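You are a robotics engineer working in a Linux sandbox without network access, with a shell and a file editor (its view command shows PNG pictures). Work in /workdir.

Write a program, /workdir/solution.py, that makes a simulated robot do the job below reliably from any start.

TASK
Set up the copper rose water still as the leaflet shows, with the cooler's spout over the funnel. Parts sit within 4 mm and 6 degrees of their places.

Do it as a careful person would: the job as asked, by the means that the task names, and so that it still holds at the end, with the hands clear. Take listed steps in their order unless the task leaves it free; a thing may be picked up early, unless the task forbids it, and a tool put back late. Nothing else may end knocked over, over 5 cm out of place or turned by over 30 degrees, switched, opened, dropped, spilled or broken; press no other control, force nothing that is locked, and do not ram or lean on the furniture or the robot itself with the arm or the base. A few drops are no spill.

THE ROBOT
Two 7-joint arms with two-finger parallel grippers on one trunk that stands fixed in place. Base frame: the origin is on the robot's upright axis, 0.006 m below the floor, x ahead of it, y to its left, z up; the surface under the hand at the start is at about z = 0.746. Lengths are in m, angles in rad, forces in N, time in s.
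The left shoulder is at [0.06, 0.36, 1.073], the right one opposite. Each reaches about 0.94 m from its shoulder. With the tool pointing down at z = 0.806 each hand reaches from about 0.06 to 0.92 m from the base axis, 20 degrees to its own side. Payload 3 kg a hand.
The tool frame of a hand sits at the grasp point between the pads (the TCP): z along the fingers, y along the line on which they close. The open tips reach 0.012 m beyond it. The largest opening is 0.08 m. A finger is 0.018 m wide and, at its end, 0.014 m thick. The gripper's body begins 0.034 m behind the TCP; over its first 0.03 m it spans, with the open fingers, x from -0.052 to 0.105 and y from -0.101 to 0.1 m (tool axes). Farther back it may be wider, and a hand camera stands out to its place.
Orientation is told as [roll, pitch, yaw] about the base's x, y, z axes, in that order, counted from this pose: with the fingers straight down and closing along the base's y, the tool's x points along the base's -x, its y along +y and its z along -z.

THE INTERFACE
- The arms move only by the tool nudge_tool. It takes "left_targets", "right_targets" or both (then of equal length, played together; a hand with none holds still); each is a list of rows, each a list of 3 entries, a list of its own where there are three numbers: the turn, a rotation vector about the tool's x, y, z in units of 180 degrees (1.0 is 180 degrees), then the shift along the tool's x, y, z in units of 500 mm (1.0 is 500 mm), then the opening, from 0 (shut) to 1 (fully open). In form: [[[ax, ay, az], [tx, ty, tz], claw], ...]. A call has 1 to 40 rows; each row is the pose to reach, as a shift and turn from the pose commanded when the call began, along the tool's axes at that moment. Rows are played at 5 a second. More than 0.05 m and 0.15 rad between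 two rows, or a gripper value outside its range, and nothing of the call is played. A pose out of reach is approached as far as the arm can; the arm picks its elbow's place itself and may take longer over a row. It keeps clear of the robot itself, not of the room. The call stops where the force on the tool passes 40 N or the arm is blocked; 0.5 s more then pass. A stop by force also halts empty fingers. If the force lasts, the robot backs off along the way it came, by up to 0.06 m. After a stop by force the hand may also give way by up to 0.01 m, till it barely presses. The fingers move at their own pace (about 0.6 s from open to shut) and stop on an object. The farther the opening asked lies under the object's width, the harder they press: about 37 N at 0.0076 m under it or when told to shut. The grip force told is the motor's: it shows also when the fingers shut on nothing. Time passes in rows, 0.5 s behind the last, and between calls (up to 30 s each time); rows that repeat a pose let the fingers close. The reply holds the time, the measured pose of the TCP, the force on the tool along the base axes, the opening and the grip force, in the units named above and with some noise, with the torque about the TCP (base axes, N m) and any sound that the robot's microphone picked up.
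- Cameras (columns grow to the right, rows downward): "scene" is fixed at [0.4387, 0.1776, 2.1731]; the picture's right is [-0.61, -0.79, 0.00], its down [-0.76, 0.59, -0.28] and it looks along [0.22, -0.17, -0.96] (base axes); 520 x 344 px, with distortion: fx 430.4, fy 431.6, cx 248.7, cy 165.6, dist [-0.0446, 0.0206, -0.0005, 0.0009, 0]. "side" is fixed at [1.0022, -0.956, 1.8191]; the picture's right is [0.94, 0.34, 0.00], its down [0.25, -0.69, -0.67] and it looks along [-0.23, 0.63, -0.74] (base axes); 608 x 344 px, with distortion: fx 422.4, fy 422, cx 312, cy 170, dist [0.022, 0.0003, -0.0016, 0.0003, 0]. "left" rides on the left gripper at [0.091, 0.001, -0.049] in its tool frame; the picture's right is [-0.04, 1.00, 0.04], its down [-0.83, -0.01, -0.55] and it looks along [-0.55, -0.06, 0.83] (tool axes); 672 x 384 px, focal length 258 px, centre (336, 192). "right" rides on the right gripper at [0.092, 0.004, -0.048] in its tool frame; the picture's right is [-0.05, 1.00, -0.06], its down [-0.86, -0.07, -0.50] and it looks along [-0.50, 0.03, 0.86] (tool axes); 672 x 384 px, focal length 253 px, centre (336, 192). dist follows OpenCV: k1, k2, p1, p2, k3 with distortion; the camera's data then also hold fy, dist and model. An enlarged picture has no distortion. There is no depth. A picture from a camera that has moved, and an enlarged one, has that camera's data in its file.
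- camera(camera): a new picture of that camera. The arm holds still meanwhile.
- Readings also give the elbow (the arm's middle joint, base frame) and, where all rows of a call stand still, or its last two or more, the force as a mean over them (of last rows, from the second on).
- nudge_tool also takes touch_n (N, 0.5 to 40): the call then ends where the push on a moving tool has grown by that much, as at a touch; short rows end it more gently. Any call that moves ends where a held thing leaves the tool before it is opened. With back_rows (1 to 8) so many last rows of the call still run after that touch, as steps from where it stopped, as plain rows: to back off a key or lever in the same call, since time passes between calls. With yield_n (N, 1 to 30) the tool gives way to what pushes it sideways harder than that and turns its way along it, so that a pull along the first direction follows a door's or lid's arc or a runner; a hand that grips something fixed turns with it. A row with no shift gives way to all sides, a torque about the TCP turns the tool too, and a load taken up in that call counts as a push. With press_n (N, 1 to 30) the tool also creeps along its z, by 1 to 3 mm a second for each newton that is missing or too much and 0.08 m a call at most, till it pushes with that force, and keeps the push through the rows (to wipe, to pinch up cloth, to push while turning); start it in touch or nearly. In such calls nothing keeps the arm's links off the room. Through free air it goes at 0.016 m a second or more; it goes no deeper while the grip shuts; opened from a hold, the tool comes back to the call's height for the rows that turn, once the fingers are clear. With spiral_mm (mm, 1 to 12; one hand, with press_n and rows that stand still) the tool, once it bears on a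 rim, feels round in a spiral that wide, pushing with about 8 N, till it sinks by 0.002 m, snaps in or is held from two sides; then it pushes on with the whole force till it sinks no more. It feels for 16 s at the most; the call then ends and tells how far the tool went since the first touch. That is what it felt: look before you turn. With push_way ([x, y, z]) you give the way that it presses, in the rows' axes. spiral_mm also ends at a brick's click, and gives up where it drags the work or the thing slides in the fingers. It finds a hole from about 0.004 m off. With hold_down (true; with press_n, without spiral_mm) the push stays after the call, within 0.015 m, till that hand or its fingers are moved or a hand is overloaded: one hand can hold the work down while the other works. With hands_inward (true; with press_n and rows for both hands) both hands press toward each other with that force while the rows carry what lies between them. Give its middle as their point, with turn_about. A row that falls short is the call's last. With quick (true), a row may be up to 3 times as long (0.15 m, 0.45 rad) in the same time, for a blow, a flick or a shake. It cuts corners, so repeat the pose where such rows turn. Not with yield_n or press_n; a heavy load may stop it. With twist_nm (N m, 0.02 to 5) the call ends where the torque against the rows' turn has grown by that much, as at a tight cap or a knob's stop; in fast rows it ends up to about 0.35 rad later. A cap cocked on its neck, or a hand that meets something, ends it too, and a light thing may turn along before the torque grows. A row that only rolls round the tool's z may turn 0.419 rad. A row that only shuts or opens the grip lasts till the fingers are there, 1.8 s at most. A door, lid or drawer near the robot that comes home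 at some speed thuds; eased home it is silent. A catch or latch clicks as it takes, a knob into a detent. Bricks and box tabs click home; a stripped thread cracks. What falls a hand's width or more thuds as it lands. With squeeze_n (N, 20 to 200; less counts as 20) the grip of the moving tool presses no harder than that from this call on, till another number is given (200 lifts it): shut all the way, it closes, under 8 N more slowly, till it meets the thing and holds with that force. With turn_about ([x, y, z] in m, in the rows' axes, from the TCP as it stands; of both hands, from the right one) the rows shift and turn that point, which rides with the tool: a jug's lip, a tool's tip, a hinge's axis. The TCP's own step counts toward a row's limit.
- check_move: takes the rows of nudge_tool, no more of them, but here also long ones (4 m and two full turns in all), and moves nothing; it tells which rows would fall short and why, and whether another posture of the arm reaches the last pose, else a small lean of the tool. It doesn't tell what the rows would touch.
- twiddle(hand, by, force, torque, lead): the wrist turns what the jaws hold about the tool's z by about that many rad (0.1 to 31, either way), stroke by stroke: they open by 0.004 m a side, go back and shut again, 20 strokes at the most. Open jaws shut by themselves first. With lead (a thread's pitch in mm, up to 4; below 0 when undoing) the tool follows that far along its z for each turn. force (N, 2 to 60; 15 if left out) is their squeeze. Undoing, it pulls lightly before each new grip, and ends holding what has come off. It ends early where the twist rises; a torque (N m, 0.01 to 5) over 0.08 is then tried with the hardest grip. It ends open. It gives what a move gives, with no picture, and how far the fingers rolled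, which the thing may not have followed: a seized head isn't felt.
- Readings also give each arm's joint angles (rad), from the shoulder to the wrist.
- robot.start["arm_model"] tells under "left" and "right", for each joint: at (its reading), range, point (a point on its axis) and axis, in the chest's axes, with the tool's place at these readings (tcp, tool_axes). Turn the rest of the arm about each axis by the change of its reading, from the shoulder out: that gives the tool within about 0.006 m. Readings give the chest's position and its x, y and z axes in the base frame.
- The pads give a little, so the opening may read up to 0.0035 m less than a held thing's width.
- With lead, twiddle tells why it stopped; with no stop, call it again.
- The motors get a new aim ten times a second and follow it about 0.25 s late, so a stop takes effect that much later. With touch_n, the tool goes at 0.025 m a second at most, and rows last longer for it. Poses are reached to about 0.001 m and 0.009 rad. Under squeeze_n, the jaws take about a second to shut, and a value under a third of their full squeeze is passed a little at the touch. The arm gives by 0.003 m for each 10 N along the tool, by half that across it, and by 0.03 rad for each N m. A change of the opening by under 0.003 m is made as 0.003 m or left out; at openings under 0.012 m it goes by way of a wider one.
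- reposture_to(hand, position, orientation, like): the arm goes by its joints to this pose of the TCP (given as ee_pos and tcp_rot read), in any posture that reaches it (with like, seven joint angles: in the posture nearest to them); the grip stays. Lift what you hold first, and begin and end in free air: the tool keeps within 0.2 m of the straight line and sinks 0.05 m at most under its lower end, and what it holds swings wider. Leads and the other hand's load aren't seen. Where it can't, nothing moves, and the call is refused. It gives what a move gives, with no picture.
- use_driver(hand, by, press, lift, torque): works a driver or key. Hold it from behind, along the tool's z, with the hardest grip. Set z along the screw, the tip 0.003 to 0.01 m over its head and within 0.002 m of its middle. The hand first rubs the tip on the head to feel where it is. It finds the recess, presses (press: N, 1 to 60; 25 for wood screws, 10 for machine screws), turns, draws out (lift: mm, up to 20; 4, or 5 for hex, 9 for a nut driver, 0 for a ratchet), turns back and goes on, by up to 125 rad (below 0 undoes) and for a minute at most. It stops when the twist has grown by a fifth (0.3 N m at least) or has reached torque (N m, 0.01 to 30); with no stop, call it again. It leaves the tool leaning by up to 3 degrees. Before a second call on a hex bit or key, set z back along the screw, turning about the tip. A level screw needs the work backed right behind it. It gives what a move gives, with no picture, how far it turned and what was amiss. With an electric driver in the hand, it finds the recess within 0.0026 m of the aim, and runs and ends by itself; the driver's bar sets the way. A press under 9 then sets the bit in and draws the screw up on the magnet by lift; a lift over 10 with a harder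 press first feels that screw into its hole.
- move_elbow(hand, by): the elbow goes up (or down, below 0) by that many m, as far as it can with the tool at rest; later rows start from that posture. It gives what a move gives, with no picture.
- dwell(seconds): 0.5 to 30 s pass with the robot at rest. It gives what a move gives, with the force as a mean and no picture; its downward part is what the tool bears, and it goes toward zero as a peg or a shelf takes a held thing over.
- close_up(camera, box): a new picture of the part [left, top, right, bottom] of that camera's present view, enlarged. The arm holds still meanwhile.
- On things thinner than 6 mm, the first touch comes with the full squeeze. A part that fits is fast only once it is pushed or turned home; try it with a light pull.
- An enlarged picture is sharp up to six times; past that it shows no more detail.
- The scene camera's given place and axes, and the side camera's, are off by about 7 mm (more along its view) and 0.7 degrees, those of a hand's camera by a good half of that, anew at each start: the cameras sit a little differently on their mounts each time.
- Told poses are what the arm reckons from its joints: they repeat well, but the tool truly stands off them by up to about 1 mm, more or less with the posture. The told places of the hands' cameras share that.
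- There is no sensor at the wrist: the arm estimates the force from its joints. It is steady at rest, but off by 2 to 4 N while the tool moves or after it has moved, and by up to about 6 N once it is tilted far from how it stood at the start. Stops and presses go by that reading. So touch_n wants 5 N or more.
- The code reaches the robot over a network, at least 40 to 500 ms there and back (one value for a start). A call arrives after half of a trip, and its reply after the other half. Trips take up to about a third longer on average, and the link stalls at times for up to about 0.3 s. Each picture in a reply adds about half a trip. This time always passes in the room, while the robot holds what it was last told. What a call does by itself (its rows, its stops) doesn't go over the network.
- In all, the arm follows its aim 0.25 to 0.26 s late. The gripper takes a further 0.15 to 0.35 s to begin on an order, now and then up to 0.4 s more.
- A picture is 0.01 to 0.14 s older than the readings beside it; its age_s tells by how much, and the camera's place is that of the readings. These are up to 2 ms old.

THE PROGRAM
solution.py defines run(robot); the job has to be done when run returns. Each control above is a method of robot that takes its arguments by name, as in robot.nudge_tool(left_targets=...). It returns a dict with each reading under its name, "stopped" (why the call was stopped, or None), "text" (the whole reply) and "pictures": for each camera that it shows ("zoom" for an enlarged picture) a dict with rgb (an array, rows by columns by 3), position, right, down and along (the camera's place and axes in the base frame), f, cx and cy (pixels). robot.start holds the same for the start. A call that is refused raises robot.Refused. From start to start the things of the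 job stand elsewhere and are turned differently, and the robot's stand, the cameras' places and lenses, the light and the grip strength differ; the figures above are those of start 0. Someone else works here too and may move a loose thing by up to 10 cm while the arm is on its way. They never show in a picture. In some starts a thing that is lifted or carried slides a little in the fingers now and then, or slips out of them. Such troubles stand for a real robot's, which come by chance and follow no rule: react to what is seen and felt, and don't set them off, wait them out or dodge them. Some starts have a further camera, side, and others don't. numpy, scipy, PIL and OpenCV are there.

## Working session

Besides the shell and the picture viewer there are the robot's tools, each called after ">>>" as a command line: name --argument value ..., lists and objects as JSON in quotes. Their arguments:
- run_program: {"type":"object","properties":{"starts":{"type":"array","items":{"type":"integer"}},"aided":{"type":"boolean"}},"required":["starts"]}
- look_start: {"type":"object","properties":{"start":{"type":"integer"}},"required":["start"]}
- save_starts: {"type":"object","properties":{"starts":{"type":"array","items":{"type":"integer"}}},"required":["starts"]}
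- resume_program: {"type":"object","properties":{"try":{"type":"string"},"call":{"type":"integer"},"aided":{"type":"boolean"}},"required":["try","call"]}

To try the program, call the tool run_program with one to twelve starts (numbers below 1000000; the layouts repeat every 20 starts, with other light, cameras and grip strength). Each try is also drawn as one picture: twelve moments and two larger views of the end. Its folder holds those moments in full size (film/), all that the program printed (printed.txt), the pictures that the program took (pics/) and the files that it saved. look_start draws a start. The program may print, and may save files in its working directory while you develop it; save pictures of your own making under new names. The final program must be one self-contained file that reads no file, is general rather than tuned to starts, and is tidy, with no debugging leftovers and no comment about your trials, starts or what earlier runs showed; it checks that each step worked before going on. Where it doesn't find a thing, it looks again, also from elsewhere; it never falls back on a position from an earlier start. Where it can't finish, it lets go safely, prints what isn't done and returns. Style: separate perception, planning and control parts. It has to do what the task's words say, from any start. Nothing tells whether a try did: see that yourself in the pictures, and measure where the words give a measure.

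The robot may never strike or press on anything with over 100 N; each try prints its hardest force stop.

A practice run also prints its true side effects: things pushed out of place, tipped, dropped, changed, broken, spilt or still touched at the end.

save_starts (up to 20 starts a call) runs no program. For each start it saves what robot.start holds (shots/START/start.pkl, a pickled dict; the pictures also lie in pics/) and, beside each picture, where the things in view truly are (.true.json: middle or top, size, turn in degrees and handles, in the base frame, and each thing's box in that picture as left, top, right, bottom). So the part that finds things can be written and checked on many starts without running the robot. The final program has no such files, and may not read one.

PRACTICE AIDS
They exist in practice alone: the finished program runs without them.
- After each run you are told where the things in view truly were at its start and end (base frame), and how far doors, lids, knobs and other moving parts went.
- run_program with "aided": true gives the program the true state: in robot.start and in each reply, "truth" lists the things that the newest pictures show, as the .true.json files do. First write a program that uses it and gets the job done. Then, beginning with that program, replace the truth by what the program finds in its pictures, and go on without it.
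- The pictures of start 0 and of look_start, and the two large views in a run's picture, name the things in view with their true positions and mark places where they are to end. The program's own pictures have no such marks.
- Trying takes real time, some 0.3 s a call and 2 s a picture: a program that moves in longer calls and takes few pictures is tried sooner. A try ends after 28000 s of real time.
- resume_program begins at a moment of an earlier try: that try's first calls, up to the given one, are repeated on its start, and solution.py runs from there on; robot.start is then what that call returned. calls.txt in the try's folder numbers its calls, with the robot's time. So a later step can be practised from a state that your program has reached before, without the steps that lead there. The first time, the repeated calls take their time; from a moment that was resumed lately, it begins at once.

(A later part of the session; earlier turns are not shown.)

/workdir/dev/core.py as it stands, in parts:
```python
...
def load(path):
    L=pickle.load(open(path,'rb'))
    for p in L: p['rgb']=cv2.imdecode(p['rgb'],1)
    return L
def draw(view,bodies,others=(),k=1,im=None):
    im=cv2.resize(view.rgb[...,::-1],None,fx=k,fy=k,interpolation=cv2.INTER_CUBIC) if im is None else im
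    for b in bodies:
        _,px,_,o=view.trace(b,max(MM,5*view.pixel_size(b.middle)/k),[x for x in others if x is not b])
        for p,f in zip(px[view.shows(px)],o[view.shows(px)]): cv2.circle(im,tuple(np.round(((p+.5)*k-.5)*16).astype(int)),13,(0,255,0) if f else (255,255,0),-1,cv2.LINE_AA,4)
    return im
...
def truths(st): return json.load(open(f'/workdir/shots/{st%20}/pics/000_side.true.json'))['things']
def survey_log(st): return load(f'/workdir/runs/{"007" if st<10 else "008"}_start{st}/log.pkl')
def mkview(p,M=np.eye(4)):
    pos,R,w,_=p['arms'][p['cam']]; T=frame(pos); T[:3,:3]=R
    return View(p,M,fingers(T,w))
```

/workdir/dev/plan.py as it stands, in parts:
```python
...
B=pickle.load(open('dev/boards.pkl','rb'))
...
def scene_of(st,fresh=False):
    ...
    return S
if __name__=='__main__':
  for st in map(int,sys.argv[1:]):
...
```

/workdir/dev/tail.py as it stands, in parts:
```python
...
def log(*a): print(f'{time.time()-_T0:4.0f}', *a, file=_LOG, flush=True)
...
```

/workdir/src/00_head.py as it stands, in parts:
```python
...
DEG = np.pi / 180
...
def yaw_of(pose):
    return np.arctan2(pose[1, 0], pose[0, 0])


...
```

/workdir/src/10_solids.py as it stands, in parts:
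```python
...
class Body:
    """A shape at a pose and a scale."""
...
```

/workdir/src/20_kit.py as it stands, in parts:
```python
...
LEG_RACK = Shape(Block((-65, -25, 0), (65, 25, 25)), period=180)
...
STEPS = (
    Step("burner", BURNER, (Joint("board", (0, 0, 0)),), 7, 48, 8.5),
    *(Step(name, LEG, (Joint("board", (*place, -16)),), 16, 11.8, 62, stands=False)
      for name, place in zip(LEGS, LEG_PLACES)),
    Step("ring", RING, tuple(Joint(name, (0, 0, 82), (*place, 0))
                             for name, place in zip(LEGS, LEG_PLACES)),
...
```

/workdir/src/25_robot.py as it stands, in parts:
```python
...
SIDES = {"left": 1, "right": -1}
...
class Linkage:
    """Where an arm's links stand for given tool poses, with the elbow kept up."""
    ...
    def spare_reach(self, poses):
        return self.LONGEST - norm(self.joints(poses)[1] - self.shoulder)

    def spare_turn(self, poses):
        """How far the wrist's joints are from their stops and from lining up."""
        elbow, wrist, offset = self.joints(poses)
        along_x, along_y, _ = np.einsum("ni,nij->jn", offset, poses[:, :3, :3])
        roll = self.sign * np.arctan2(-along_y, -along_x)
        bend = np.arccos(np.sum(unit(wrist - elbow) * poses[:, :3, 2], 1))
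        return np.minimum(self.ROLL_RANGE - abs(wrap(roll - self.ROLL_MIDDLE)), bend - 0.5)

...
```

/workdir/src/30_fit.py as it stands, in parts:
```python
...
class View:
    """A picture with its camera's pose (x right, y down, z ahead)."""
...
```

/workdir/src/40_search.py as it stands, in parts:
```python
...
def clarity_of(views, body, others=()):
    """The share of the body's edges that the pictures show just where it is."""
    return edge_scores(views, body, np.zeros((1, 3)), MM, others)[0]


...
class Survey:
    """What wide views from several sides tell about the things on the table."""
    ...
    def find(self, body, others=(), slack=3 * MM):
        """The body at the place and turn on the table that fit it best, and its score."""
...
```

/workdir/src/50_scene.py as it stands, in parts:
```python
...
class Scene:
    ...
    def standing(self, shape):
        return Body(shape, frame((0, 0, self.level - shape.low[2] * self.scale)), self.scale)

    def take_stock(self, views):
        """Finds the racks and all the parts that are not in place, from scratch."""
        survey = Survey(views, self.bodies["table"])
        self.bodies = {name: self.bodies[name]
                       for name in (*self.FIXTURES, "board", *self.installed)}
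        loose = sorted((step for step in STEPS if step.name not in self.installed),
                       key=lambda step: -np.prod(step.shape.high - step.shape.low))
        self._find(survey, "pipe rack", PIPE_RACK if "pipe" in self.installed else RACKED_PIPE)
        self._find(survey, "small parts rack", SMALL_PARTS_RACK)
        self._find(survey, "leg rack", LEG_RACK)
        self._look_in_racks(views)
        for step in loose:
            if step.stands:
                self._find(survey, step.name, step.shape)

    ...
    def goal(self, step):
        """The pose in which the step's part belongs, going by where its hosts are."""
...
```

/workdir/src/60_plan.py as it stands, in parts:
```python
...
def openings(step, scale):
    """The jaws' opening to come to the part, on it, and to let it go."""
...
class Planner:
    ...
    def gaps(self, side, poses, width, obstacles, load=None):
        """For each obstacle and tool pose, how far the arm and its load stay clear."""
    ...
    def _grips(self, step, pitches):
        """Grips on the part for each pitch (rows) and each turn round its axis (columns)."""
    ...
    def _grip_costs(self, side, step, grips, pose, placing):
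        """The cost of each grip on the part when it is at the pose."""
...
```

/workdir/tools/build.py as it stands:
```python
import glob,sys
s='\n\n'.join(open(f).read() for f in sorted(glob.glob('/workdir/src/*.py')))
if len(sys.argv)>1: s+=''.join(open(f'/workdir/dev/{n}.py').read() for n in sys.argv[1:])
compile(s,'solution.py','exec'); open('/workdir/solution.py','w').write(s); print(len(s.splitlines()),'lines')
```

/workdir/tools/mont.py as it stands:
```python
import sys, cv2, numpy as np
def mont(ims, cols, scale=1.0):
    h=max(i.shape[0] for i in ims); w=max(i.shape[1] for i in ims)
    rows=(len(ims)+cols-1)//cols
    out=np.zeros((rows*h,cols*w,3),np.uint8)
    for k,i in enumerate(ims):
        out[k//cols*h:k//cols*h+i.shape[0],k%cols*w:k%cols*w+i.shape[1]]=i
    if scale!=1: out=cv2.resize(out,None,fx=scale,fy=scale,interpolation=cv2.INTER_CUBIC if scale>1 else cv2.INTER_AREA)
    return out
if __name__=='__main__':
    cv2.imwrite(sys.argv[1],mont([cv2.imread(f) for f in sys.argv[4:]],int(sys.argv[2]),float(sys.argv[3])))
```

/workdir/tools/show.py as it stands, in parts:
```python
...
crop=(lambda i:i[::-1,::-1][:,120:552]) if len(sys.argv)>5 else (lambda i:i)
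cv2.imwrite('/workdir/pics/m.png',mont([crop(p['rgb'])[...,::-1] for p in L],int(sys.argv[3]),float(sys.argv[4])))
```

```bash
cd /workdir && grep -v '     mv' runs/012_start0/log.txt | cut -c1-170; cat dev/plan.out
```

```text
  40    find BOARD 0.74 [810.4 -69.8 758.7]
  84    find RACKED_PIPE 0.69 [680.2 136.  796.3]
  85    find SMALL_PARTS_RACK 0.58 [ 880.6 -421.7  758.2]
  86    find LEG_RACK 0.62 [ 637.3 -420.1  758.9]
  87    find BOILER 0.77 [647.6 310.7 781.3]
  89    find COOLER 0.83 [ 726.1 -339.5  782.9]
  90    find DOME 0.74 [861.1 353.2 777.6]
  91    find COIL 0.72 [745.  323.5 787.7]
  92    find COLUMN 0.79 [ 735.2 -444.6  776.6]
  93    find PLATE 0.50 [615.3  15.4 781.4]
  94    find PETALS 0.56 [ 721.9 -511.9  772.8]
  96    find RING 0.58 [839.5 196.7 751.5]
  96    find BURNER 0.69 [760.1 175.1 765.9]
  96    find PHIAL 0.73 [630.2 -46.5 776.6]
  96 stock #0 scale 0.9579 level 0.7469 missing []
  96 == burner left cost 4.6 pitch,yaw [ -12. -180.] 
 109   fit #1 burner 1 q 0.91 d [ 0.7 -0.5 -0.9] at [760.8 174.6 765. ] tilt [ 0.1 -0.1] yaw 0.0
 111   fit #2 burner 2 q 0.91 d [ 0.  -0.1 -0. ] at [760.8 174.5 765. ] tilt [ 0.2 -0.1] yaw 0.0
 113   fit #3 burner 3 q 0.91 d [ 0.2 -0.   0.3] at [761.1 174.5 765.3] tilt [ 0.1 -0.1] yaw 0.0
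 118   load #4 q 0.94 d [-0.  -0.2  0.2] rot [0.  0.1 0. ] foot [-0.   0.2 -0.2] tilt [ 0.  -0.1]
 128   fit #5 board 2 q 0.88 d [ 0.5 -0.1 -1.2] at [809.3 -71.  759.7] tilt [-0.2 -0.1] yaw -85.7
 130   load #6 q 0.96 d [0.3 0.1 0. ] rot [-0.3 -0.   0.1] foot [-0.3  0.3 -0.1] tilt [-0.1 -0.4]
 134   RELEASE off [0.3 0.  0.4] F [ 1.9 -0.4 -0.1]
 138   fit #7 burner 2 q 0.90 d [ 0.1 -0.1 -0.1] at [804.5  -1.9 786.2] tilt [-0.2 -0.1] yaw 169.4
 138   RESULT burner off [ 0.4 -0.1  0.3] tilt 0.2 yaw 0.0
 138 == first leg right cost 4.5 pitch,yaw [30.  96.2] 
 146   fit #8 first leg 1 q 0.94 d [-0.4 -1.3  0.9] at [ 632.2 -378.5  796.7] tilt [-0.   0.2] yaw 96.2
 147   fit #9 first leg 2 q 0.93 d [-0.1  0.1 -0.5] at [ 632.1 -378.5  796.2] tilt [-0.   0.3] yaw 96.2
 150   fit #10 first leg 3 q 0.94 d [-0.   0.  -0.9] at [ 632.1 -378.5  795.3] tilt [-0.   0.7] yaw 96.2
 154   load #11 q 0.94 d [-0.  -0.3 -0.1] rot [-0.1 -0.8 -0.1] foot [0.  1.2 0.1] tilt [ 0.2 -0.1]
 164   fit #12 board 2 q 0.89 d [-0.1  0.1 -0.8] at [809.2 -70.9 758.9] tilt [-0.3 -0.2] yaw -85.8
 167   load #13 q 0.91 d [ 0.5 -0.3  0.2] rot [0.2 0.2 0.1] foot [0.6 0.8 0.1] tilt [-0.  -0.2]
 172   RELEASE off [-0.1 -0.  -0.8] F [-1.2 -0.4  2.7]
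 176   fit #14 first leg 2 q 0.93 d [1.  0.2 0.9] at [854.9   2.4 796.4] tilt [-0.8 -0.4] yaw -160.5
 176   RESULT first leg off [1.7 0.7 0.1] tilt 0.9 yaw -0.0
 177 == second leg right cost 3.3 pitch,yaw [ 12.  -98.8] 
 182   fit #15 second leg 1 q 0.96 d [-0.2  0.   0.4] at [ 641.7 -463.   796.2] tilt [ 0.1 -0.1] yaw 96.2
 184   fit #16 second leg 2 q 0.94 d [ 0.1 -0.1  0.1] at [ 641.8 -463.   796.3] tilt [ 0.1 -0. ] yaw 96.2
 186   fit #17 second leg 3 q 0.94 d [-0.1 -0.3 -0.5] at [ 641.8 -463.3  795.8] tilt [ 0.1 -0.1] yaw 96.2
 191   load #18 q 0.94 d [-0.1  0.2  0.3] rot [-0.1 -0.3 -0. ] foot [ 0.3 -0.5 -0.3] tilt [0.1 0.3]
 206   fit #19 board 2 q 0.87 d [-0.2 -0.   1. ] at [809. -71. 760.] tilt [0.1 0.1] yaw -85.7
 209   load #20 q 0.91 d [-0.2 -0.2 -0.3] rot [0.1 0.2 0. ] foot [-0.2  0.3  0.3] tilt [ 0.1 -0.2]
 215   RELEASE off [ 0.5  0.3 -1.1] F [-1.3 -1.2  3.5]
 219   fit #21 second leg 2 q 0.89 d [ 0.   0.1 -0.5] at [776.5  39.8 795.1] tilt [-0.5 -0.3] yaw 34.2
 219   RESULT second leg off [ 1.   0.6 -1.6] tilt 0.6 yaw 0.0
 220 == third leg right cost 3.1 pitch,yaw [ -6.  126.2] 
 223   fit #22 third leg 1 q 0.96 d [-0.3 -1.  -0.3] at [ 637.  -421.1  795.5] tilt [-0.1 -0.1] yaw 96.2
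 225   fit #23 third leg 2 q 0.95 d [-0.2  0.1 -0.1] at [ 636.8 -421.   795.4] tilt [-0.1 -0.1] yaw 96.2
 228   fit #24 third leg 3 q 0.96 d [-0.1  0.1 -0.2] at [ 636.7 -420.9  795.2] tilt [-0.1 -0.1] yaw 96.2
 233   load #25 q 0.94 d [ 0.  -0.8 -0.1] rot [-0.2 -0.1  0. ] foot [0.3 0.3 0.1] tilt [ 0.2 -0. ]
 244   fit #26 board 2 q 0.90 d [0.5 0.3 0.1] at [809.5 -70.6 760.1] tilt [-0. -0.] yaw -85.6
 251   load #27 q 0.91 d [0.2 0.5 0. ] rot [-0.1 -0.2  0. ] foot [-0.5  0.5 -0. ] tilt [-0.2 -0.4]
 257   RELEASE off [ 0.  -0.2 -1.7] F [-2.4 -1.   6.2]
 262   fit #28 third leg 2 q 0.92 d [-0.7 -1.   0.2] at [782.  -47.4 795.4] tilt [0.6 0.5] yaw 19.4
 262   RESULT third leg off [-1.2 -1.5 -1.5] tilt 0.8 yaw -0.0
 262 == ring left cost 3.6 pitch,yaw [-12.  -42.7] 
 271   fit #29 ring 1 q 0.85 d [-0.5 -0.6 -0.5] at [839.  196.1 751. ] tilt [-0.2  0.1] yaw 17.3
 273   fit #30 ring 2 q 0.86 d [ 0.  0. -0.] at [839.  196.1 751. ] tilt [-0.2  0.1] yaw 17.3
 275   fit #31 ring 3 q 0.85 d [-0.1 -0.   0.2] at [838.9 196.1 751.2] tilt [-0.1 -0.1] yaw 17.3
 286   load #32 q 0.89 d [0.2 0.1 0.1] rot [ 0.1 -0.1  0.4] foot [-0.1  0.2 -0.1] tilt [-0.1 -0.1]
 293   fit #33 first leg 2 q 0.90 d [-2.4  0.4 -0.8] at [852.5   2.7 795.7] tilt [-1.  -0.2] yaw -160.4
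 293   fit #34 second leg 2 q 0.92 d [-0.8  0.4 -0. ] at [775.6  40.2 795.1] tilt [-0.1 -0.1] yaw 34.2
 293   fit #35 third leg 2 q 0.89 d [ 0.1  0.6 -0.7] at [782.1 -46.8 794.8] tilt [0.  0.1] yaw 19.4
 296   load #36 q 0.89 d [-0.1  0.2  0.2] rot [-0.1  0.1 -0. ] foot [ 0.2  0.1 -0.2] tilt [0.2 0. ]
 300   RELEASE off [0.6 0.2 0.2] F [ 3.1 -0.5  4.5]
 305   fit #37 ring 2 q 0.84 d [ 0.4 -0.2 -0. ] at [799.7   5.1 833.5] tilt [-0.2 -0. ] yaw 34.4
 305   RESULT ring off [ 0.9 -0.1  0.2] tilt 0.2 yaw -0.1
 305 == boiler left cost 1.7 pitch,yaw [ 18. -45.] 
 308   fit #38 boiler 1 q 0.87 d [ 0.1 -0.4 -1.1] at [647.7 310.3 780.2] tilt [-0.  -0.2] yaw -0.0
 311   fit #39 boiler 2 q 0.82 d [-0.1 -0.1  0.2] at [647.6 310.2 780.4] tilt [ 0.  -0.2] yaw -0.0
 313   fit #40 boiler 3 q 0.81 d [-0.1 -0.1  0.2] at [647.5 310.1 780.6] tilt [ 0.  -0.2] yaw -0.0
 318   load #41 q 0.90 d [-0.1 -0.6 -0. ] rot [-0.   0.2 -0. ] foot [-0.5 -0.3  0. ] tilt [ 0.1 -0.3]
 330   fit #42 ring 2 q 0.85 d [1.1 0.2 0.4] at [800.8   5.3 833.8] tilt [ 0.2 -0.4] yaw 34.5
 332   load #43 q 0.85 d [-0.2 -0.3 -0.7] rot [ 0.2 -0.2  0.1] foot [-0.4  0.9  0.6] tilt [ 0.2 -0.3]
 338   RELEASE off [ 0.4 -0.1  0.5] F [1.8 0.9 0.1]
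 343   fit #44 boiler 2 q 0.74 d [-0.4  0.2 -0. ] at [805.1  -1.1 861.8] tilt [-0.2 -0. ] yaw -160.5
 343   RESULT boiler off [0.  0.1 0.5] tilt 0.2 yaw -0.0
 343 == sieve plate right cost 2.9 pitch,yaw [ 18. -45.] 
 351   fit #45 sieve plate 1 q 0.86 d [ 0.2 -0.2 -1.6] at [615.6  15.2 779.9] tilt [ 0.1 -0.2] yaw 0.0
 353   fit #46 sieve plate 2 q 0.85 d [-0.  -0.1  0.1] at [615.6  15.1 779.9] tilt [ 0.1 -0.2] yaw 0.0
 356   fit #47 sieve plate 3 q 0.86 d [-0.   0.1  0.4] at [615.5  15.2 780.3] tilt [ 0.1 -0.2] yaw 0.0
 360   load #48 q 0.93 d [-0.4  0.2 -0.1] rot [0.4 0.1 0.2] foot [-0.1 -0.4 -0. ] tilt [0.4 0.2]
 371   fit #49 boiler 2 q 0.86 d [-0.9  0.2 -1.1] at [804.2  -0.9 860.7] tilt [-0.4 -0.4] yaw -160.5
 374   load #50 q 0.92 d [ 0.  -0.5 -0.3] rot [-0.  -0.1 -0. ] foot [-0.3  0.4  0.3] tilt [ 0.  -0.1]
 382   RELEASE off [-0.1  0.  -4.5] F [-0.6 -0.2  1.8]
 393   fit #51 sieve plate 2 q 0.42 d [ 0.9  0.9 -3.1] at [805.2   0.1 866.7] tilt [-0.3 -0.3] yaw -115.8
 393   RESULT sieve plate off [ 1.   1.1 -7.6] tilt 0.5 yaw 0.0
 393 == column right cost 2.5 pitch,yaw [18. 90.] 
 403   fit #52 column 1 q 0.20 d [ 5.6 -7.8  0.3] at [ 740.8 -452.4  777. ] tilt [-0.1 -0. ] yaw -0.0
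 450    find RACKED_PIPE 0.69 [680.3 136.2 796.3]
 451    find SMALL_PARTS_RACK 0.58 [ 880.7 -421.8  758.2]
 452    find LEG_RACK 0.76 [ 637.2 -420.   758.9]
 455    find COOLER 0.83 [ 726.1 -339.7  782.9]
 456    find DOME 0.75 [861.1 353.2 777.6]
 457    find COIL 0.72 [745.  323.6 787.7]
 458    find COLUMN 0.79 [ 735.2 -444.5  776.6]
 460    find PETALS 0.55 [ 721.9 -512.   772.8]
 460    find PHIAL 0.75 [630.3 -46.4 776.6]
 460 stock #53 scale 0.9579 level 0.7469 missing []
 460 == column right cost 2.5 pitch,yaw [18. 90.] 
 471   fit #54 column 1 q 0.75 d [-0.  -1.7  0.1] at [ 735.2 -446.2  776.7] tilt [-0.1 -0.1] yaw -0.0
 473   fit #55 column 2 q 0.75 d [ 0.   0.1 -0.1] at [ 735.2 -446.1  776.6] tilt [-0.2 -0.1] yaw 0.0
 475   fit #56 column 3 q 0.77 d [ 0.   0.  -0.1] at [ 735.2 -446.1  776.5] tilt [-0.2 -0.2] yaw -0.0
 481   load #57 q 0.87 d [-0.3 -1.  -0.1] rot [-0.3  0.1 -0.1] foot [0.6 0.3 0. ] tilt [ 0.1 -0.1]
 492   fit #58 boiler 2 q 0.27 d [ 8.7 -6.1 -1.3] at [813.   -7.  859.4] tilt [-1.  -0.2] yaw -160.5
 492 end
0 table 0.69 [548.07 -74.55 744.99] leaf 1.04 n 24 err 2.3
0 1 burn l-12:5 firs r30:5 seco r12:3 thir r-6:3 ring l-12:4 boil l18:2 siev r18:3 colu r18:3 peta r18:3 dome l18:2 phia r6:3 pill r-12:3 funn r18:3 cool r-6:2 coil l42:6 pipe l24:3 ther r18:4
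1 table 0.73 [ 532.82 -106.26  741.2 ] leaf 1.01 n 24 err 1.7
1 2 burn r12:6 firs r24:4 seco r18:3 thir r-6:3 ring l24:7 boil l30:3 siev r18:3 colu l30:3 peta r18:3 dome r18:2 phia l0:8> phia r0:3 pill r-12:3 funn r18:3 cool r6:3 coil r6:2 pipe r-12:2 ther r12:3
2 table 0.69 [528.7  -91.35 742.47] leaf 1.16 n 24 err 2.3
2 2 burn r18:4 firs r24:5 seco l18:3 thir r-6:3 ring l48:7 boil l24:2 siev l30:4 colu l24:3 peta r18:3 dome r18:2 phia r6:3 pill r6:2 funn r6:2 cool r6:3 coil r-6:2 pipe r-12:3 ther r18:3
3 table 0.72 [529.67 -78.65 733.67] leaf 1.1 n 24 err 1.7
3 1 burn l24:5 firs l36:6 seco l12:3 thir r12:3 ring l30:5 boil l30:3 siev l18:3 colu l18:3 peta l24:3 dome l24:2 phia r6:3 pill r-6:2 funn r6:2 cool r-6:2 coil r-6:2 pipe r-18:3 ther r18:4
4 table 0.73 [538.87 -88.59 738.41] leaf 1.04 n 24 err 1.8
4 3 burn r24:6 firs r30:5 seco r18:3 thir r-6:3 ring l48:8 boil r18:2 siev l30:4 colu r18:3 peta r18:3 dome l30:3 phia r0:3 pill r-6:3 funn r-6:3 cool l12:7> cool r-6:2 coil r-6:2 pipe r18:2 ther r18:4
5 table 0.72 [543.06 -64.73 729.15] leaf 1.07 n 24 err 2.0
5 1 burn l-12:5 firs r24:4 seco l6:3 thir r18:3 ring l18:4 boil l12:2 siev l18:3 colu l12:2 peta l18:3 dome l18:2 phia r6:3 pill r6:2 funn r18:3 cool r0:2 coil r-6:2 pipe r-12:3 ther r30:5
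6 table 0.58 [525.23 -62.9  735.85] leaf 1.16 n 24 err 1.1
6 1 burn r12:4 firs l24:4 seco l6:3 thir r-12:3 ring l18:4 boil l12:2 siev l12:3 colu r12:2 peta l18:3 dome r18:2 phia r18:3 pill r-6:2 funn r6:3 cool r-6:3 coil r-6:2 pipe l-42:inf ther r18:3
7 table 0.69 [547.59  31.18 738.57] leaf 1.1 n 24 err 2.7
7 1 burn r6:9> burn l6:4 firs l18:4 seco l6:3 thir l-6:3 ring l6:3 boil l12:2 siev l6:3 colu l6:2 peta r42:5 dome l12:2 phia l30:5 pill r24:4 funn r-18:4 cool r-24:4 coil r24:3 pipe r42:6 ther r36:5
8 table 0.65 [537.04 -83.52 742.09] leaf 1.13 n 20 err 9000.0
8 1 burn l12:4 MISSING first leg MISSING second leg MISSING third leg ring l12:3 boil l12:2 siev r6:3 colu l12:2 peta r6:3 dome r6:1 phia r6:3 pill r6:2 funn r6:3 cool r6:2 coil r24:3 pipe r6:2 ther r6:3
9 table 0.75 [ 529.56 -114.06  742.24] leaf 1.16 n 24 err 1.7
9 2 burn l24:5 firs r18:4 seco r12:3 thir r6:3 ring l24:8 boil l24:2 siev l24:3 colu l24:3 peta r12:3 dome r12:2 phia r6:3 pill r6:2 funn r6:2 cool r6:2 coil r6:2 pipe r-6:2 ther r12:3
10 table 0.59 [531.67 -17.45 742.15] leaf 1.01 n 24 err 2.9
10 2 burn l6:4 firs r24:4 seco r18:5 thir r18:3 ring l0:3 boil l6:1 siev l6:3 colu l6:2 peta l6:3 dome l6:1 phia r0:3 pill r0:2 funn r6:2 cool r0:2 coil r6:2 pipe l-12:3 ther r12:3
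11 table 0.73 [533.58 -95.63 730.07] leaf 1.1 n 20 err 9000.0
11 2 burn l6:10> burn r24:5 MISSING first leg MISSING second leg MISSING third leg ring l24:13> ring r24:4 boil r18:2 siev r18:3 colu l30:5 peta r24:3 dome r30:3 phia r6:3 pill r6:2 funn r6:3 cool r6:2 coil r6:2 pipe r-24:3 ther r18:3
12 table 0.72 [538.03 -52.14 729.26] leaf 1.01 n 24 err 1.9
12 1 burn l18:4 firs l24:4 seco l6:3 thir r12:3 ring l12:3 boil l18:2 siev l12:3 colu l12:2 peta l18:3 dome l18:2 phia r18:5 pill r-6:2 funn r6:3 cool r-6:3 coil r-12:3 pipe r36:4 ther r18:4
13 table 0.69 [534.19 -85.86 742.98] leaf 1.04 n 24 err 1.7
13 2 burn l24:5 firs r18:3 seco r12:3 thir r6:3 ring l18:3 boil l12:1 siev r12:3 colu r12:2 peta l12:3 dome l12:2 phia r6:3 pill r24:3 funn r-18:3 cool r6:2 coil r6:2 pipe r-6:2 ther r12:3
14 table 0.66 [ 531.37 -132.12  748.54] leaf 1.13 n 24 err 4.4
14 2 burn r42:6 firs r24:4 seco r18:4 thir r-6:3 ring l-42:inf boil l36:4 siev r18:3 colu r18:3 peta r18:3 dome r18:2 phia r0:3 pill r6:2 funn r6:2 cool r6:2 coil r24:3 pipe r-12:3 ther r12:3
15 table 0.63 [564.24 -42.35 740.57] leaf 1.13 n 24 err 1.6
15 4 burn l12:4 firs l18:3 seco l0:3 thir r18:3 ring l-42:inf boil l12:1 siev r18:3 colu l12:2 peta l12:3 dome l12:2 phia l-42:inf pill r48:6 funn l-42:inf cool r6:11> cool r54:6 coil r30:5 pipe r24:3 ther r24:4
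16 table 0.61 [561.42   1.56 744.91] leaf 1.13 n 24 err 1.7
16 1 burn l-18:5 firs l24:4 seco l6:3 thir l18:3 ring l12:3 boil l24:2 siev l18:3 colu l12:2 peta r36:5 dome l18:2 phia r24:4 pill r-24:4 funn r-18:5 cool r-24:4 coil r30:3 pipe r36:4 ther r36:5
17 table 0.58 [550.79  -2.77 743.63] leaf 1.16 n 24 err 1.8
17 2 burn l12:4 firs l24:4 seco l6:3 thir l12:3 ring l-12:3 boil l24:2 siev l12:3 colu l12:2 peta l12:3 dome l12:2 phia r18:3 pill r24:3 funn r-12:3 cool l30:4 coil r24:3 pipe r42:4 ther r36:5
18 table 0.56 [559.91 -39.45 748.45] leaf 1.1 n 24 err 3.6
18 2 burn l30:5 firs l-42:inf seco l18:3 thir l18:4 ring l24:4 boil l24:2 siev l24:3 colu l24:3 peta l24:3 dome l24:2 phia r6:3 pill r-6:2 funn r6:2 cool r-6:3 coil r12:2 pipe l-42:inf ther r24:4
19 table 0.57 [527.95 -35.69 735.73] leaf 1.04 n 24 err 2.1
19 1 burn l24:6 firs l36:6 seco l12:3 thir r-18:4 ring l24:4 boil l18:2 siev l24:3 colu l18:3 peta l24:3 dome l24:2 phia r12:3 pill r-12:3 funn r-12:3 cool r-12:3 coil r-12:3 pipe r54:6 ther r24:4
```

View /workdir/runs/012_start0/film.png

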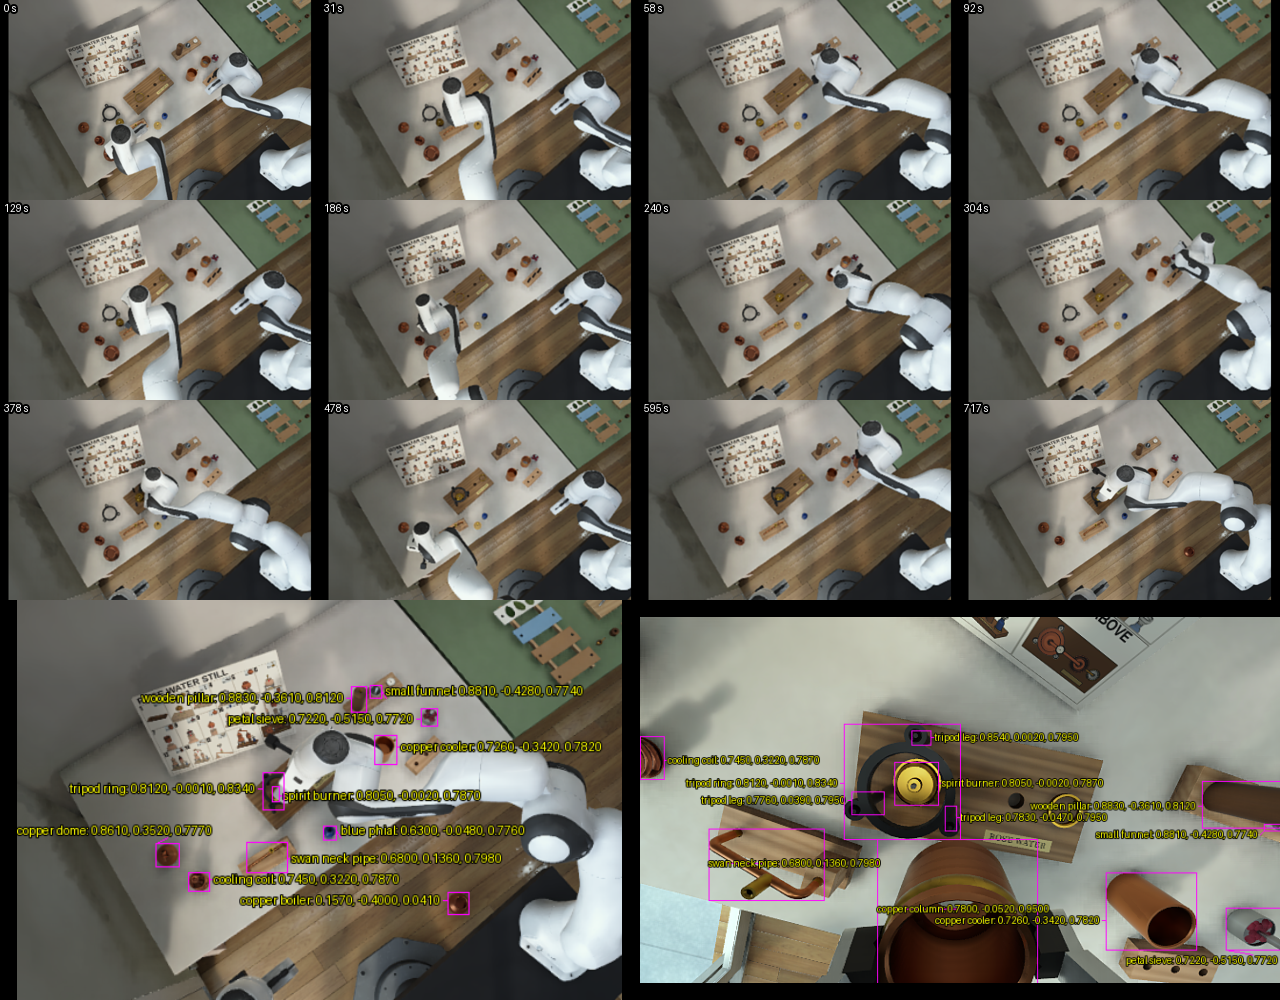

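```bash
cd /workdir && sed -n '/load #50/,/fit #52/p' runs/012_start0/log.txt | cut -c1-200
cat > dev/fits.py <<'E'
from core import *
import os
def B_(t): return Body(globals()[t[0]],t[1],t[2])
def V_(run,d):
    v=View.__new__(View); v.rgb=np.ascontiguousarray(cv2.imread(f'{run}/v/{d["file"]}')[...,::-1]); v.size=np.array(v.rgb.shape[1::-1]); v.pose,v.told,v.focal,v.centre=d['pose'],d['told'],d['focal'],d['centre']; v.screens=tuple(map(B_,d['screens'])); v._responses={}; return v
def rundir(r): return glob.glob(f'/workdir/runs/{r}')[0] if '_' in r else sorted(glob.glob(f'/workdir/runs/*_start{r}'))[-1]
def fits(run): return pickle.load(open(run+'/fits.pkl','rb'))
if __name__=='__main__':
    run=rundir(sys.argv[1]); F,_=fits(run); ims=[]
    for a in sys.argv[3:]:
        i,_,k=a.partition(':'); f=F[int(i)]
        for d in (f['views'] if not k else [f['views'][int(j)] for j in k.split(',')]):
            v=V_(run,d); ims.append(draw(v,[B_(f['b'])],[B_(o) for o in f['others']]) if 'b' in f else v.rgb[...,::-1].copy())
            cv2.putText(ims[-1],a,(5,20),0,.7,(255,0,255),2)
    c=int(sys.argv[2]); cv2.imwrite('/workdir/pics/m.png',mont(ims,c,min(1,2.2/c)))
E
python dev/fits.py 0 3 50 51 52 54 44:1; python - <<'E'
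import pickle
F,T=pickle.load(open('/workdir/runs/012_start0/fits.pkl','rb'))
last={}
for n,t in T.items():
    for x in (t['things'] if isinstance(t,dict) else t):
        if x['name'] in('copper boiler','sieve plate') and last.get(x['name'])!=x['centre']: last[x['name']]=x['centre']; print(n,x['name'],x['centre'],x['tilt'],x['foot_top_z'])
E
```

```text
 374   load #50 q 0.92 d [ 0.  -0.5 -0.3] rot [-0.  -0.1 -0. ] foot [-0.3  0.4  0.3] tilt [ 0.  -0.1]
 375      mv c229 t559 r n6  [803.7  -0.9 971.9] [   0.4   17.8 -160.8] F [-1.6 -0.3  2.6] w 11.3 q [ 0.2  0.9  0.5  1.1 -0.5  0.9 -2.8] 
 379      mv c230 t564 r n24 {'touch_n': 7} [804.   -1.1 936. ] [   0.4   17.8 -160.7] F [-0.4  0.3  2.3] w 11.3 q [ 0.2  1.   0.5  1.1 -0.6  0.9 -2.8] 
 382      mv c231 t570 r n23 {'touch_n': 7} [803.7  -1.2 906.6] [   0.4   17.8 -160.8] F [-0.6 -0.2  1.8] w 11.3 q [ 0.2  1.   0.5  1.1 -0.6  0.8 -2.8] 
 382   RELEASE off [-0.1  0.  -4.5] F [-0.6 -0.2  1.8]
 386      mv c232 t572 r n5  [803.7  -1.2 906.7] [   0.5   17.8 -160.7] F [-0.1 -0.7  2.5] w 20.2 q [ 0.2  1.   0.5  1.1 -0.6  0.8 -2.8] 
 390      mv c234 t574 r n8  [803.8  -0.9 925.7] [   0.4   17.8 -160.8] F [-1.2  0.1 -0.4] w 20.2 q [ 0.2  1.   0.5  1.1 -0.6  0.9 -2.8] 
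 393      mv c235 t577 r n10  [803.7  -1.2 975.6] [   0.4   17.7 -160.8] F [-0.5 -0.3  0.6] w 20.2 q [ 0.2  0.9  0.5  1.1 -0.5  0.9 -2.8] 
 393   fit #51 sieve plate 2 q 0.42 d [ 0.9  0.9 -3.1] at [805.2   0.1 866.7] tilt [-0.3 -0.3] yaw -115.8
 393   RESULT sieve plate off [ 1.   1.1 -7.6] tilt 0.5 yaw 0.0
 393 == column right cost 2.5 pitch,yaw [18. 90.] 
 400      mv c237 t586 r n17  [ 757.9 -295.9  975.6] [ -0.2  17.9 126.1] F [-0.3  1.2 -0.4] w 24.6 q [-0.   0.5  0.2  1.7 -0.5  0.9 -1.8] 
 402      mv c238 t590 r n16  [ 735.5 -443.8  892.8] [-0.1 18.1 90.1] F [-0.5  0.3  0.2] w 24.8 q [-0.1  0.6  0.   1.7 -0.4  0.9 -1.3] 
 403   fit #52 column 1 q 0.20 d [ 5.6 -7.8  0.3] at [ 740.8 -452.4  777. ] tilt [-0.1 -0. ] yaw -0.0
1 copper boiler [0.648, 0.309, 0.781] 0 [0.746, 0.815]
1 sieve plate [0.615, 0.015, 0.781] 0 [0.746, 0.815]
192 copper boiler [0.647, 0.309, 0.781] 0 [0.746, 0.815]
193 copper boiler [0.647, 0.309, 0.821] 0 [0.786, 0.855]
195 copper boiler [0.716, 0.18, 0.897] 0 [0.863, 0.932]
196 copper boiler [0.784, 0.052, 0.898] 1 [0.863, 0.933]
198 copper boiler [0.75, -0.02, 0.898] 1 [0.863, 0.933]
200 copper boiler [0.804, -0.001, 0.883] 1 [0.848, 0.918]
202 copper boiler [0.804, -0.002, 0.877] 1 [0.842, 0.912]
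203 copper boiler [0.805, -0.002, 0.861] 0 [0.827, 0.896]
204 copper boiler [0.804, -0.002, 0.861] 0 [0.827, 0.896]
220 sieve plate [0.615, 0.015, 0.821] 0 [0.786, 0.856]
222 sieve plate [0.681, 0.018, 0.956] 0 [0.922, 0.991]
223 sieve plate [0.754, 0.023, 0.957] 0 [0.922, 0.991]
225 sieve plate [0.78, -0.052, 0.957] 0 [0.923, 0.992]
227 sieve plate [0.804, 0.0, 0.941] 0 [0.906, 0.975]
229 sieve plate [0.805, -0.001, 0.936] 0 [0.901, 0.97]
230 sieve plate [0.805, -0.001, 0.9] 0 [0.865, 0.934]
231 sieve plate [0.804, -0.001, 0.87] 0 [0.835, 0.905]
232 copper boiler [0.804, -0.001, 0.861] 0 [0.827, 0.896]
232 sieve plate [0.804, -0.001, 0.865] 0 [0.831, 0.9]
234 copper boiler [0.804, -0.001, 0.88] 0 [0.846, 0.915]
234 sieve plate [0.804, -0.001, 0.884] 0 [0.85, 0.919]
235 copper boiler [0.804, -0.001, 0.931] 0 [0.896, 0.965]
235 sieve plate [0.804, -0.001, 0.934] 0 [0.9, 0.969]
237 copper boiler [0.759, -0.296, 0.93] 1 [0.895, 0.966]
237 sieve plate [0.759, -0.296, 0.934] 1 [0.899, 0.969]
238 copper boiler [0.736, -0.444, 0.847] 1 [0.812, 0.883]
238 sieve plate [0.736, -0.444, 0.851] 1 [0.816, 0.886]
239 copper boiler [0.736, -0.445, 0.847] 1 [0.811, 0.882]
239 sieve plate [0.736, -0.444, 0.85] 1 [0.816, 0.885]
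240 copper boiler [0.632, -0.403, 1.033] 7 [0.992, 1.074]
240 sieve plate [0.632, -0.403, 1.037] 7 [0.999, 1.075]
241 copper boiler [0.434, -0.331, 1.038] 19 [0.987, 1.089]
241 sieve plate [0.426, -0.331, 1.039] 19 [0.996, 1.082]
242 copper boiler [0.435, -0.331, 1.037] 20 [0.986, 1.089]
242 sieve plate [0.427, -0.331, 1.039] 20 [0.995, 1.082]
243 copper boiler [0.435, -0.331, 1.038] 20 [0.986, 1.09]
244 copper boiler [0.157, -0.401, 0.042] 2 [0.005, 0.078]
244 sieve plate [-0.32, -0.247, 0.021] 106 [-0.016, 0.059]
245 copper boiler [0.157, -0.4, 0.041] 0 [0.006, 0.076]
245 sieve plate [-0.297, -0.264, 0.021] 106 [-0.012, 0.055]
246 sieve plate [-0.377, -0.331, 0.021] 106 [-0.019, 0.062]
247 sieve plate [-0.381, -0.326, 0.021] 106 [-0.015, 0.058]
248 sieve plate [-0.39, -0.296, 0.021] 106 [-0.016, 0.059]
```

View /workdir/pics/m.png

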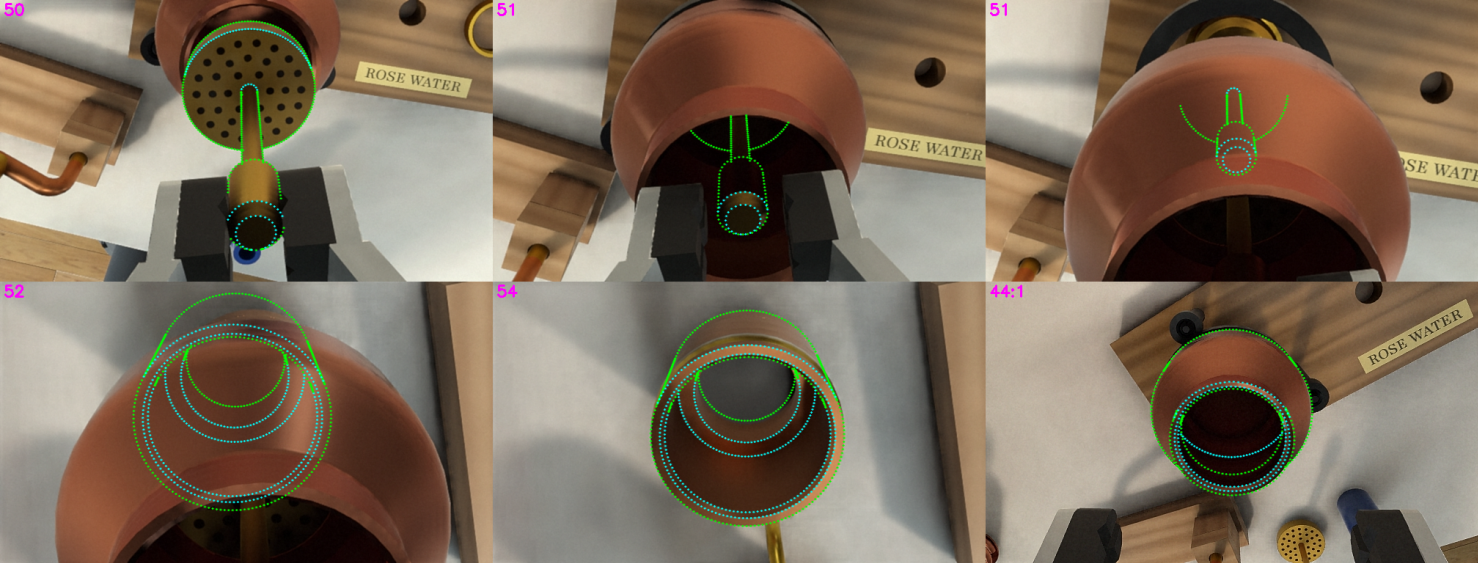

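```bash
cd /workdir
cat > dev/why.py <<'E'
from plan import *
import collections
def why(st,name):
    S=scene_of(st); P=Planner(S,{h:Linkage(h,st0) for h in SIDES})
    for step in STEPS:
        if step.name==name: break
        S.bodies[step.name]=Body(step.shape,S.goal(step),S.scale)
    grips=P._grips(step,P.PITCHES)
    print(st,name,'start',S.bodies[name].origin*1e3,round(yaw_of(S.bodies[name].pose)/DEG),'goal',S.goal(step)[:3,3]*1e3,round(yaw_of(S.goal(step))/DEG),'leaflet',S.bodies['leaflet'].origin*1e3)
    for side in SIDES:
        for placing,pose in((0,S.bodies[name].pose),(1,S.goal(step))):
            c=P._grip_costs(side,step,grips,pose,placing)
            T=pose@grips.reshape(-1,4,4); L=P.linkages[side]; r=L.spare_reach(T).reshape(c.shape); tn=L.spare_turn(T).reshape(c.shape)
            if r.max()<0: continue
            N=[n for n in S.bodies if n!=name]; g=P.gaps(side,T,openings(step,S.scale)[2 if placing else 0],[S.bodies[n] for n in N]+[Body(step.shape,pose,S.scale)]).reshape(-1,*c.shape); N+=['self','arm']
            o=[]
            for i,p in enumerate(P.PITCHES):
                ok=(r[i]>0)&(tn[i]>0)
                if np.isfinite(c[i].min()): o.append(f'{p/DEG:.0f}:OK'+','.join(str(k) for k in np.flatnonzero(np.isfinite(c[i]))[[0,-1]]))
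                elif ok.any(): j=np.where(ok,g[:,i].min(0),-9).argmax(); o.append(f'{p/DEG:.0f}:{N[g[:,i,j].argmin()][:5]}{g[:,i,j].min()*1e3:.0f}')
            print('  ',side,'place' if placing else 'pick ',*o)
if __name__=='__main__':
    for a in sys.argv[1:]: st,n=a.split(':'); why(int(st),n)
E
python dev/why.py 6:pipe 14:ring 15:ring 15:phial 15:funnel "18:first leg" 18:pipe 4:ring
cat > dev/t1.py <<'E'
from plan import *
ims=[]
for st in (8,11):
    S=scene_of(st); L=survey_log(st); V=[mkview(p,B[st,p['cam']][0]) for p in L if p['tag']=='full']
    sv=Survey(V,S.bodies['table']); b,sc=sv.find(S.standing(LEG_RACK),[S.bodies[n] for n in('board','leaflet','pipe rack','small parts rack')]); print(st,sc,b.origin,[t['centre'] for t in truths(st) if 'leg' in t['name']],clarity_of(V,b))
    ims+=[draw(V[i],[b]) for i in(3,4)]
cv2.imwrite('pics/m.png',mont(ims,2))
E
python dev/t1.py
```

```text
6 pipe start [ 875.56 -423.34  738.37] 54 goal [795.63  -4.17 933.9 ] -84 leaflet [958.83  18.15 734.47]
   left place -42:OK0,7 -36:OK0,7 -30:OK1,7 -24:OK1,6 -18:OK3,4 18:OK15,16 24:OK15,18 30:OK15,19 36:OK15,19 42:OK16,19 48:OK12,20 54:OK12,20
   right pick  -42:OK0,23 -36:OK0,23 -30:OK0,23 -24:OK0,23 -18:OK18,23 -12:OK20,20 12:OK8,8 18:OK6,9 24:OK5,9 30:OK5,8 36:OK4,12 42:OK4,12 48:OK4,12 54:OK4,12
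   right place -42:OK2,12 -36:OK2,12 -30:OK3,12 -24:OK3,11 -18:OK3,11 -12:OK4,10 -6:self3 6:self3 12:OK16,20 18:OK15,20 24:OK15,19 30:OK0,19 36:OK0,23 42:OK0,23 48:OK0,23 54:OK0,23
14 ring start [878.64 104.93 747.1 ] 14 goal [840.52 -99.7  833.04] -121 leaflet [ 970.36 -176.02  747.1 ]
   left pick  -42:table-33 -36:table-22 -30:colum-13 -24:boile-14 24:boile-14 30:colum-12 36:colum-19 42:colum-16 48:colum-22 54:colum-32
   left place -42:OK6,6 42:OK18,18 54:OK20,20
   right place -42:OK5,14 -36:OK5,14 -30:OK5,14 -24:OK5,14 -18:OK5,13 -12:OK6,13 -6:OK9,9 6:OK21,21 12:OK18,22 18:OK17,22 24:OK2,22 30:OK1,21 36:OK1,19 42:OK0,19 48:OK0,19 54:OK0,19
15 ring start [915.67 162.97 739.43] 52 goal [797.68  30.31 821.03] -45 leaflet [1022.24   34.13  739.43]
   left pick  -42:table-33 -36:table-22 36:first-4 54:first-4
   left place -42:OK4,23 -36:OK4,23 -30:OK0,23 -24:OK0,23 -18:OK0,23 -12:OK0,23 -6:OK0,23 6:OK13,18 12:OK13,18 18:OK8,18 24:OK8,18 30:OK8,18 36:OK8,18 42:OK8,18 48:OK9,18 54:OK9,18
   right place -42:OK1,9 -36:OK1,9 -30:OK1,9 -24:OK1,8 -18:OK2,8 -12:OK3,7 12:OK15,17 18:OK14,17 24:OK13,17 30:OK13,21 36:OK13,21 42:OK13,21 48:OK13,21 54:OK13,21
15 phial start [639.91  78.24 739.43] 0 goal [921.64 -92.28 759.83] -45 leaflet [1022.24   34.13  739.43]
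   left pick  -42:table-8 -36:OK17,17 -30:OK2,17 -24:OK2,19 -18:OK1,19 -12:OK0,21 -6:OK0,23 0:OK0,23 6:OK0,23 12:OK0,23 18:OK0,23 24:OK1,21 30:OK1,20 36:OK1,17 42:OK5,17 48:OK5,17 54:OK5,17
   right pick  -42:OK23,23 -36:OK22,23 -30:OK8,23 -24:OK0,23 -18:OK0,23 -12:OK0,23 -6:OK0,23 0:OK0,23 6:OK0,23 12:OK0,23 18:OK0,23 24:OK6,21 30:OK7,20 36:OK7,11 42:OK8,11 48:OK8,17 54:OK8,17
15 funnel start [ 667.71 -264.57  749.63] 101 goal [921.64 -92.28 805.27] -45 leaflet [1022.24   34.13  739.43]
   left pick  -42:table-3 -36:OK15,16 -30:OK14,15 30:OK2,3 36:OK3,4 42:OK4,5 48:OK5,5 54:OK0,5
   right pick  -42:table-3 -36:OK3,22 -30:OK3,23 -24:OK0,23 -18:OK0,23 -12:OK0,23 -6:OK0,23 0:OK0,23 6:OK0,23 12:OK0,23 18:OK0,23 24:OK0,21 30:OK0,21 36:OK0,20 42:OK0,16 48:OK0,12 54:OK0,10
   right place -42:pilla-5 42:pilla-5 54:pilla-10
18 first leg start [642.46 196.74 753.16] 100 goal [893.07   1.77 755.06] -104 leaflet [957.91 -57.29 749.36]
   left pick  -42:OK6,6 -36:OK6,6 -30:OK5,20 -24:OK5,21 -18:OK3,22 -12:OK3,22 -6:OK4,22 0:OK4,23 6:OK4,23 12:OK0,23 18:OK0,23 24:OK0,23 30:OK0,23 36:OK8,18 42:OK8,18 48:OK7,18 54:OK7,18
   left place
   right pick  -42:OK23,23 -36:OK23,23 -30:OK19,23 -24:OK0,23 -18:OK0,23 -12:OK0,23 -6:OK0,23 6:OK4,13 12:OK3,13 18:OK7,13 24:OK7,13 30:OK7,13 36:OK12,13 42:OK11,13 48:OK11,13 54:OK11,13
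   right place
18 pipe start [ 835.59 -466.88  753.16] 78 goal [845.19  13.99 943.4 ] -104 leaflet [957.91 -57.29 749.36]
   left place -42:OK2,8 -36:OK3,8 -30:OK3,7 -24:self2 24:self2 30:OK17,19 36:OK17,20 42:OK17,20 48:OK19,20 54:OK14,21
   right pick  -42:OK0,23 -36:OK0,23 -30:OK0,23 -24:OK0,23 -18:OK0,23 -12:OK0,23 -6:OK0,23 0:OK0,23 6:OK0,23 12:OK0,13 18:OK0,13 24:OK1,12 30:OK1,12 36:OK1,12 42:OK1,12 48:OK1,12 54:OK1,12
   right place -42:OK5,12 -36:OK5,12 -30:OK6,11 -24:OK6,11 -18:OK8,9 18:OK20,21 24:OK18,21 30:OK18,21 36:OK17,21 42:OK17,21 48:OK0,19 54:OK0,23
4 ring start [840.1  103.33 739.38] 5 goal [836.13 -48.29 824.97] -97 leaflet [1003.   -237.61  739.38]
   left pick  -42:table-33 -36:table-22 -30:table-11 -24:table-1 -18:OK2,22 -12:OK20,22 12:OK10,10 18:OK10,14 24:secon-1 30:OK6,7 36:OK6,7 42:OK6,7 48:OK6,7 54:OK6,6
   left place -42:OK2,7 -36:OK2,7 -30:OK3,6 30:OK16,18 36:OK17,19 42:OK19,19 48:OK14,19 54:OK14,20
   right place -42:OK4,12 -36:OK4,12 -30:OK4,12 -24:OK4,12 -18:OK5,11 -12:OK6,9 12:OK18,20 18:OK17,20 24:OK16,20 30:OK0,20 36:OK0,18 42:OK0,23 48:OK0,23 54:OK0,23
8 0.27733566388692593 [ 0.62 -0.16  0.74] [[0.642, 0.175, 0.791], [0.642, 0.133, 0.791], [0.642, 0.091, 0.791]] 0.3288511144401934
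11 0.21924524070667495 [0.66 0.05 0.73] [[0.615, 0.188, 0.779], [0.625, 0.147, 0.779], [0.636, 0.105, 0.779]] 0.285059759254102
```

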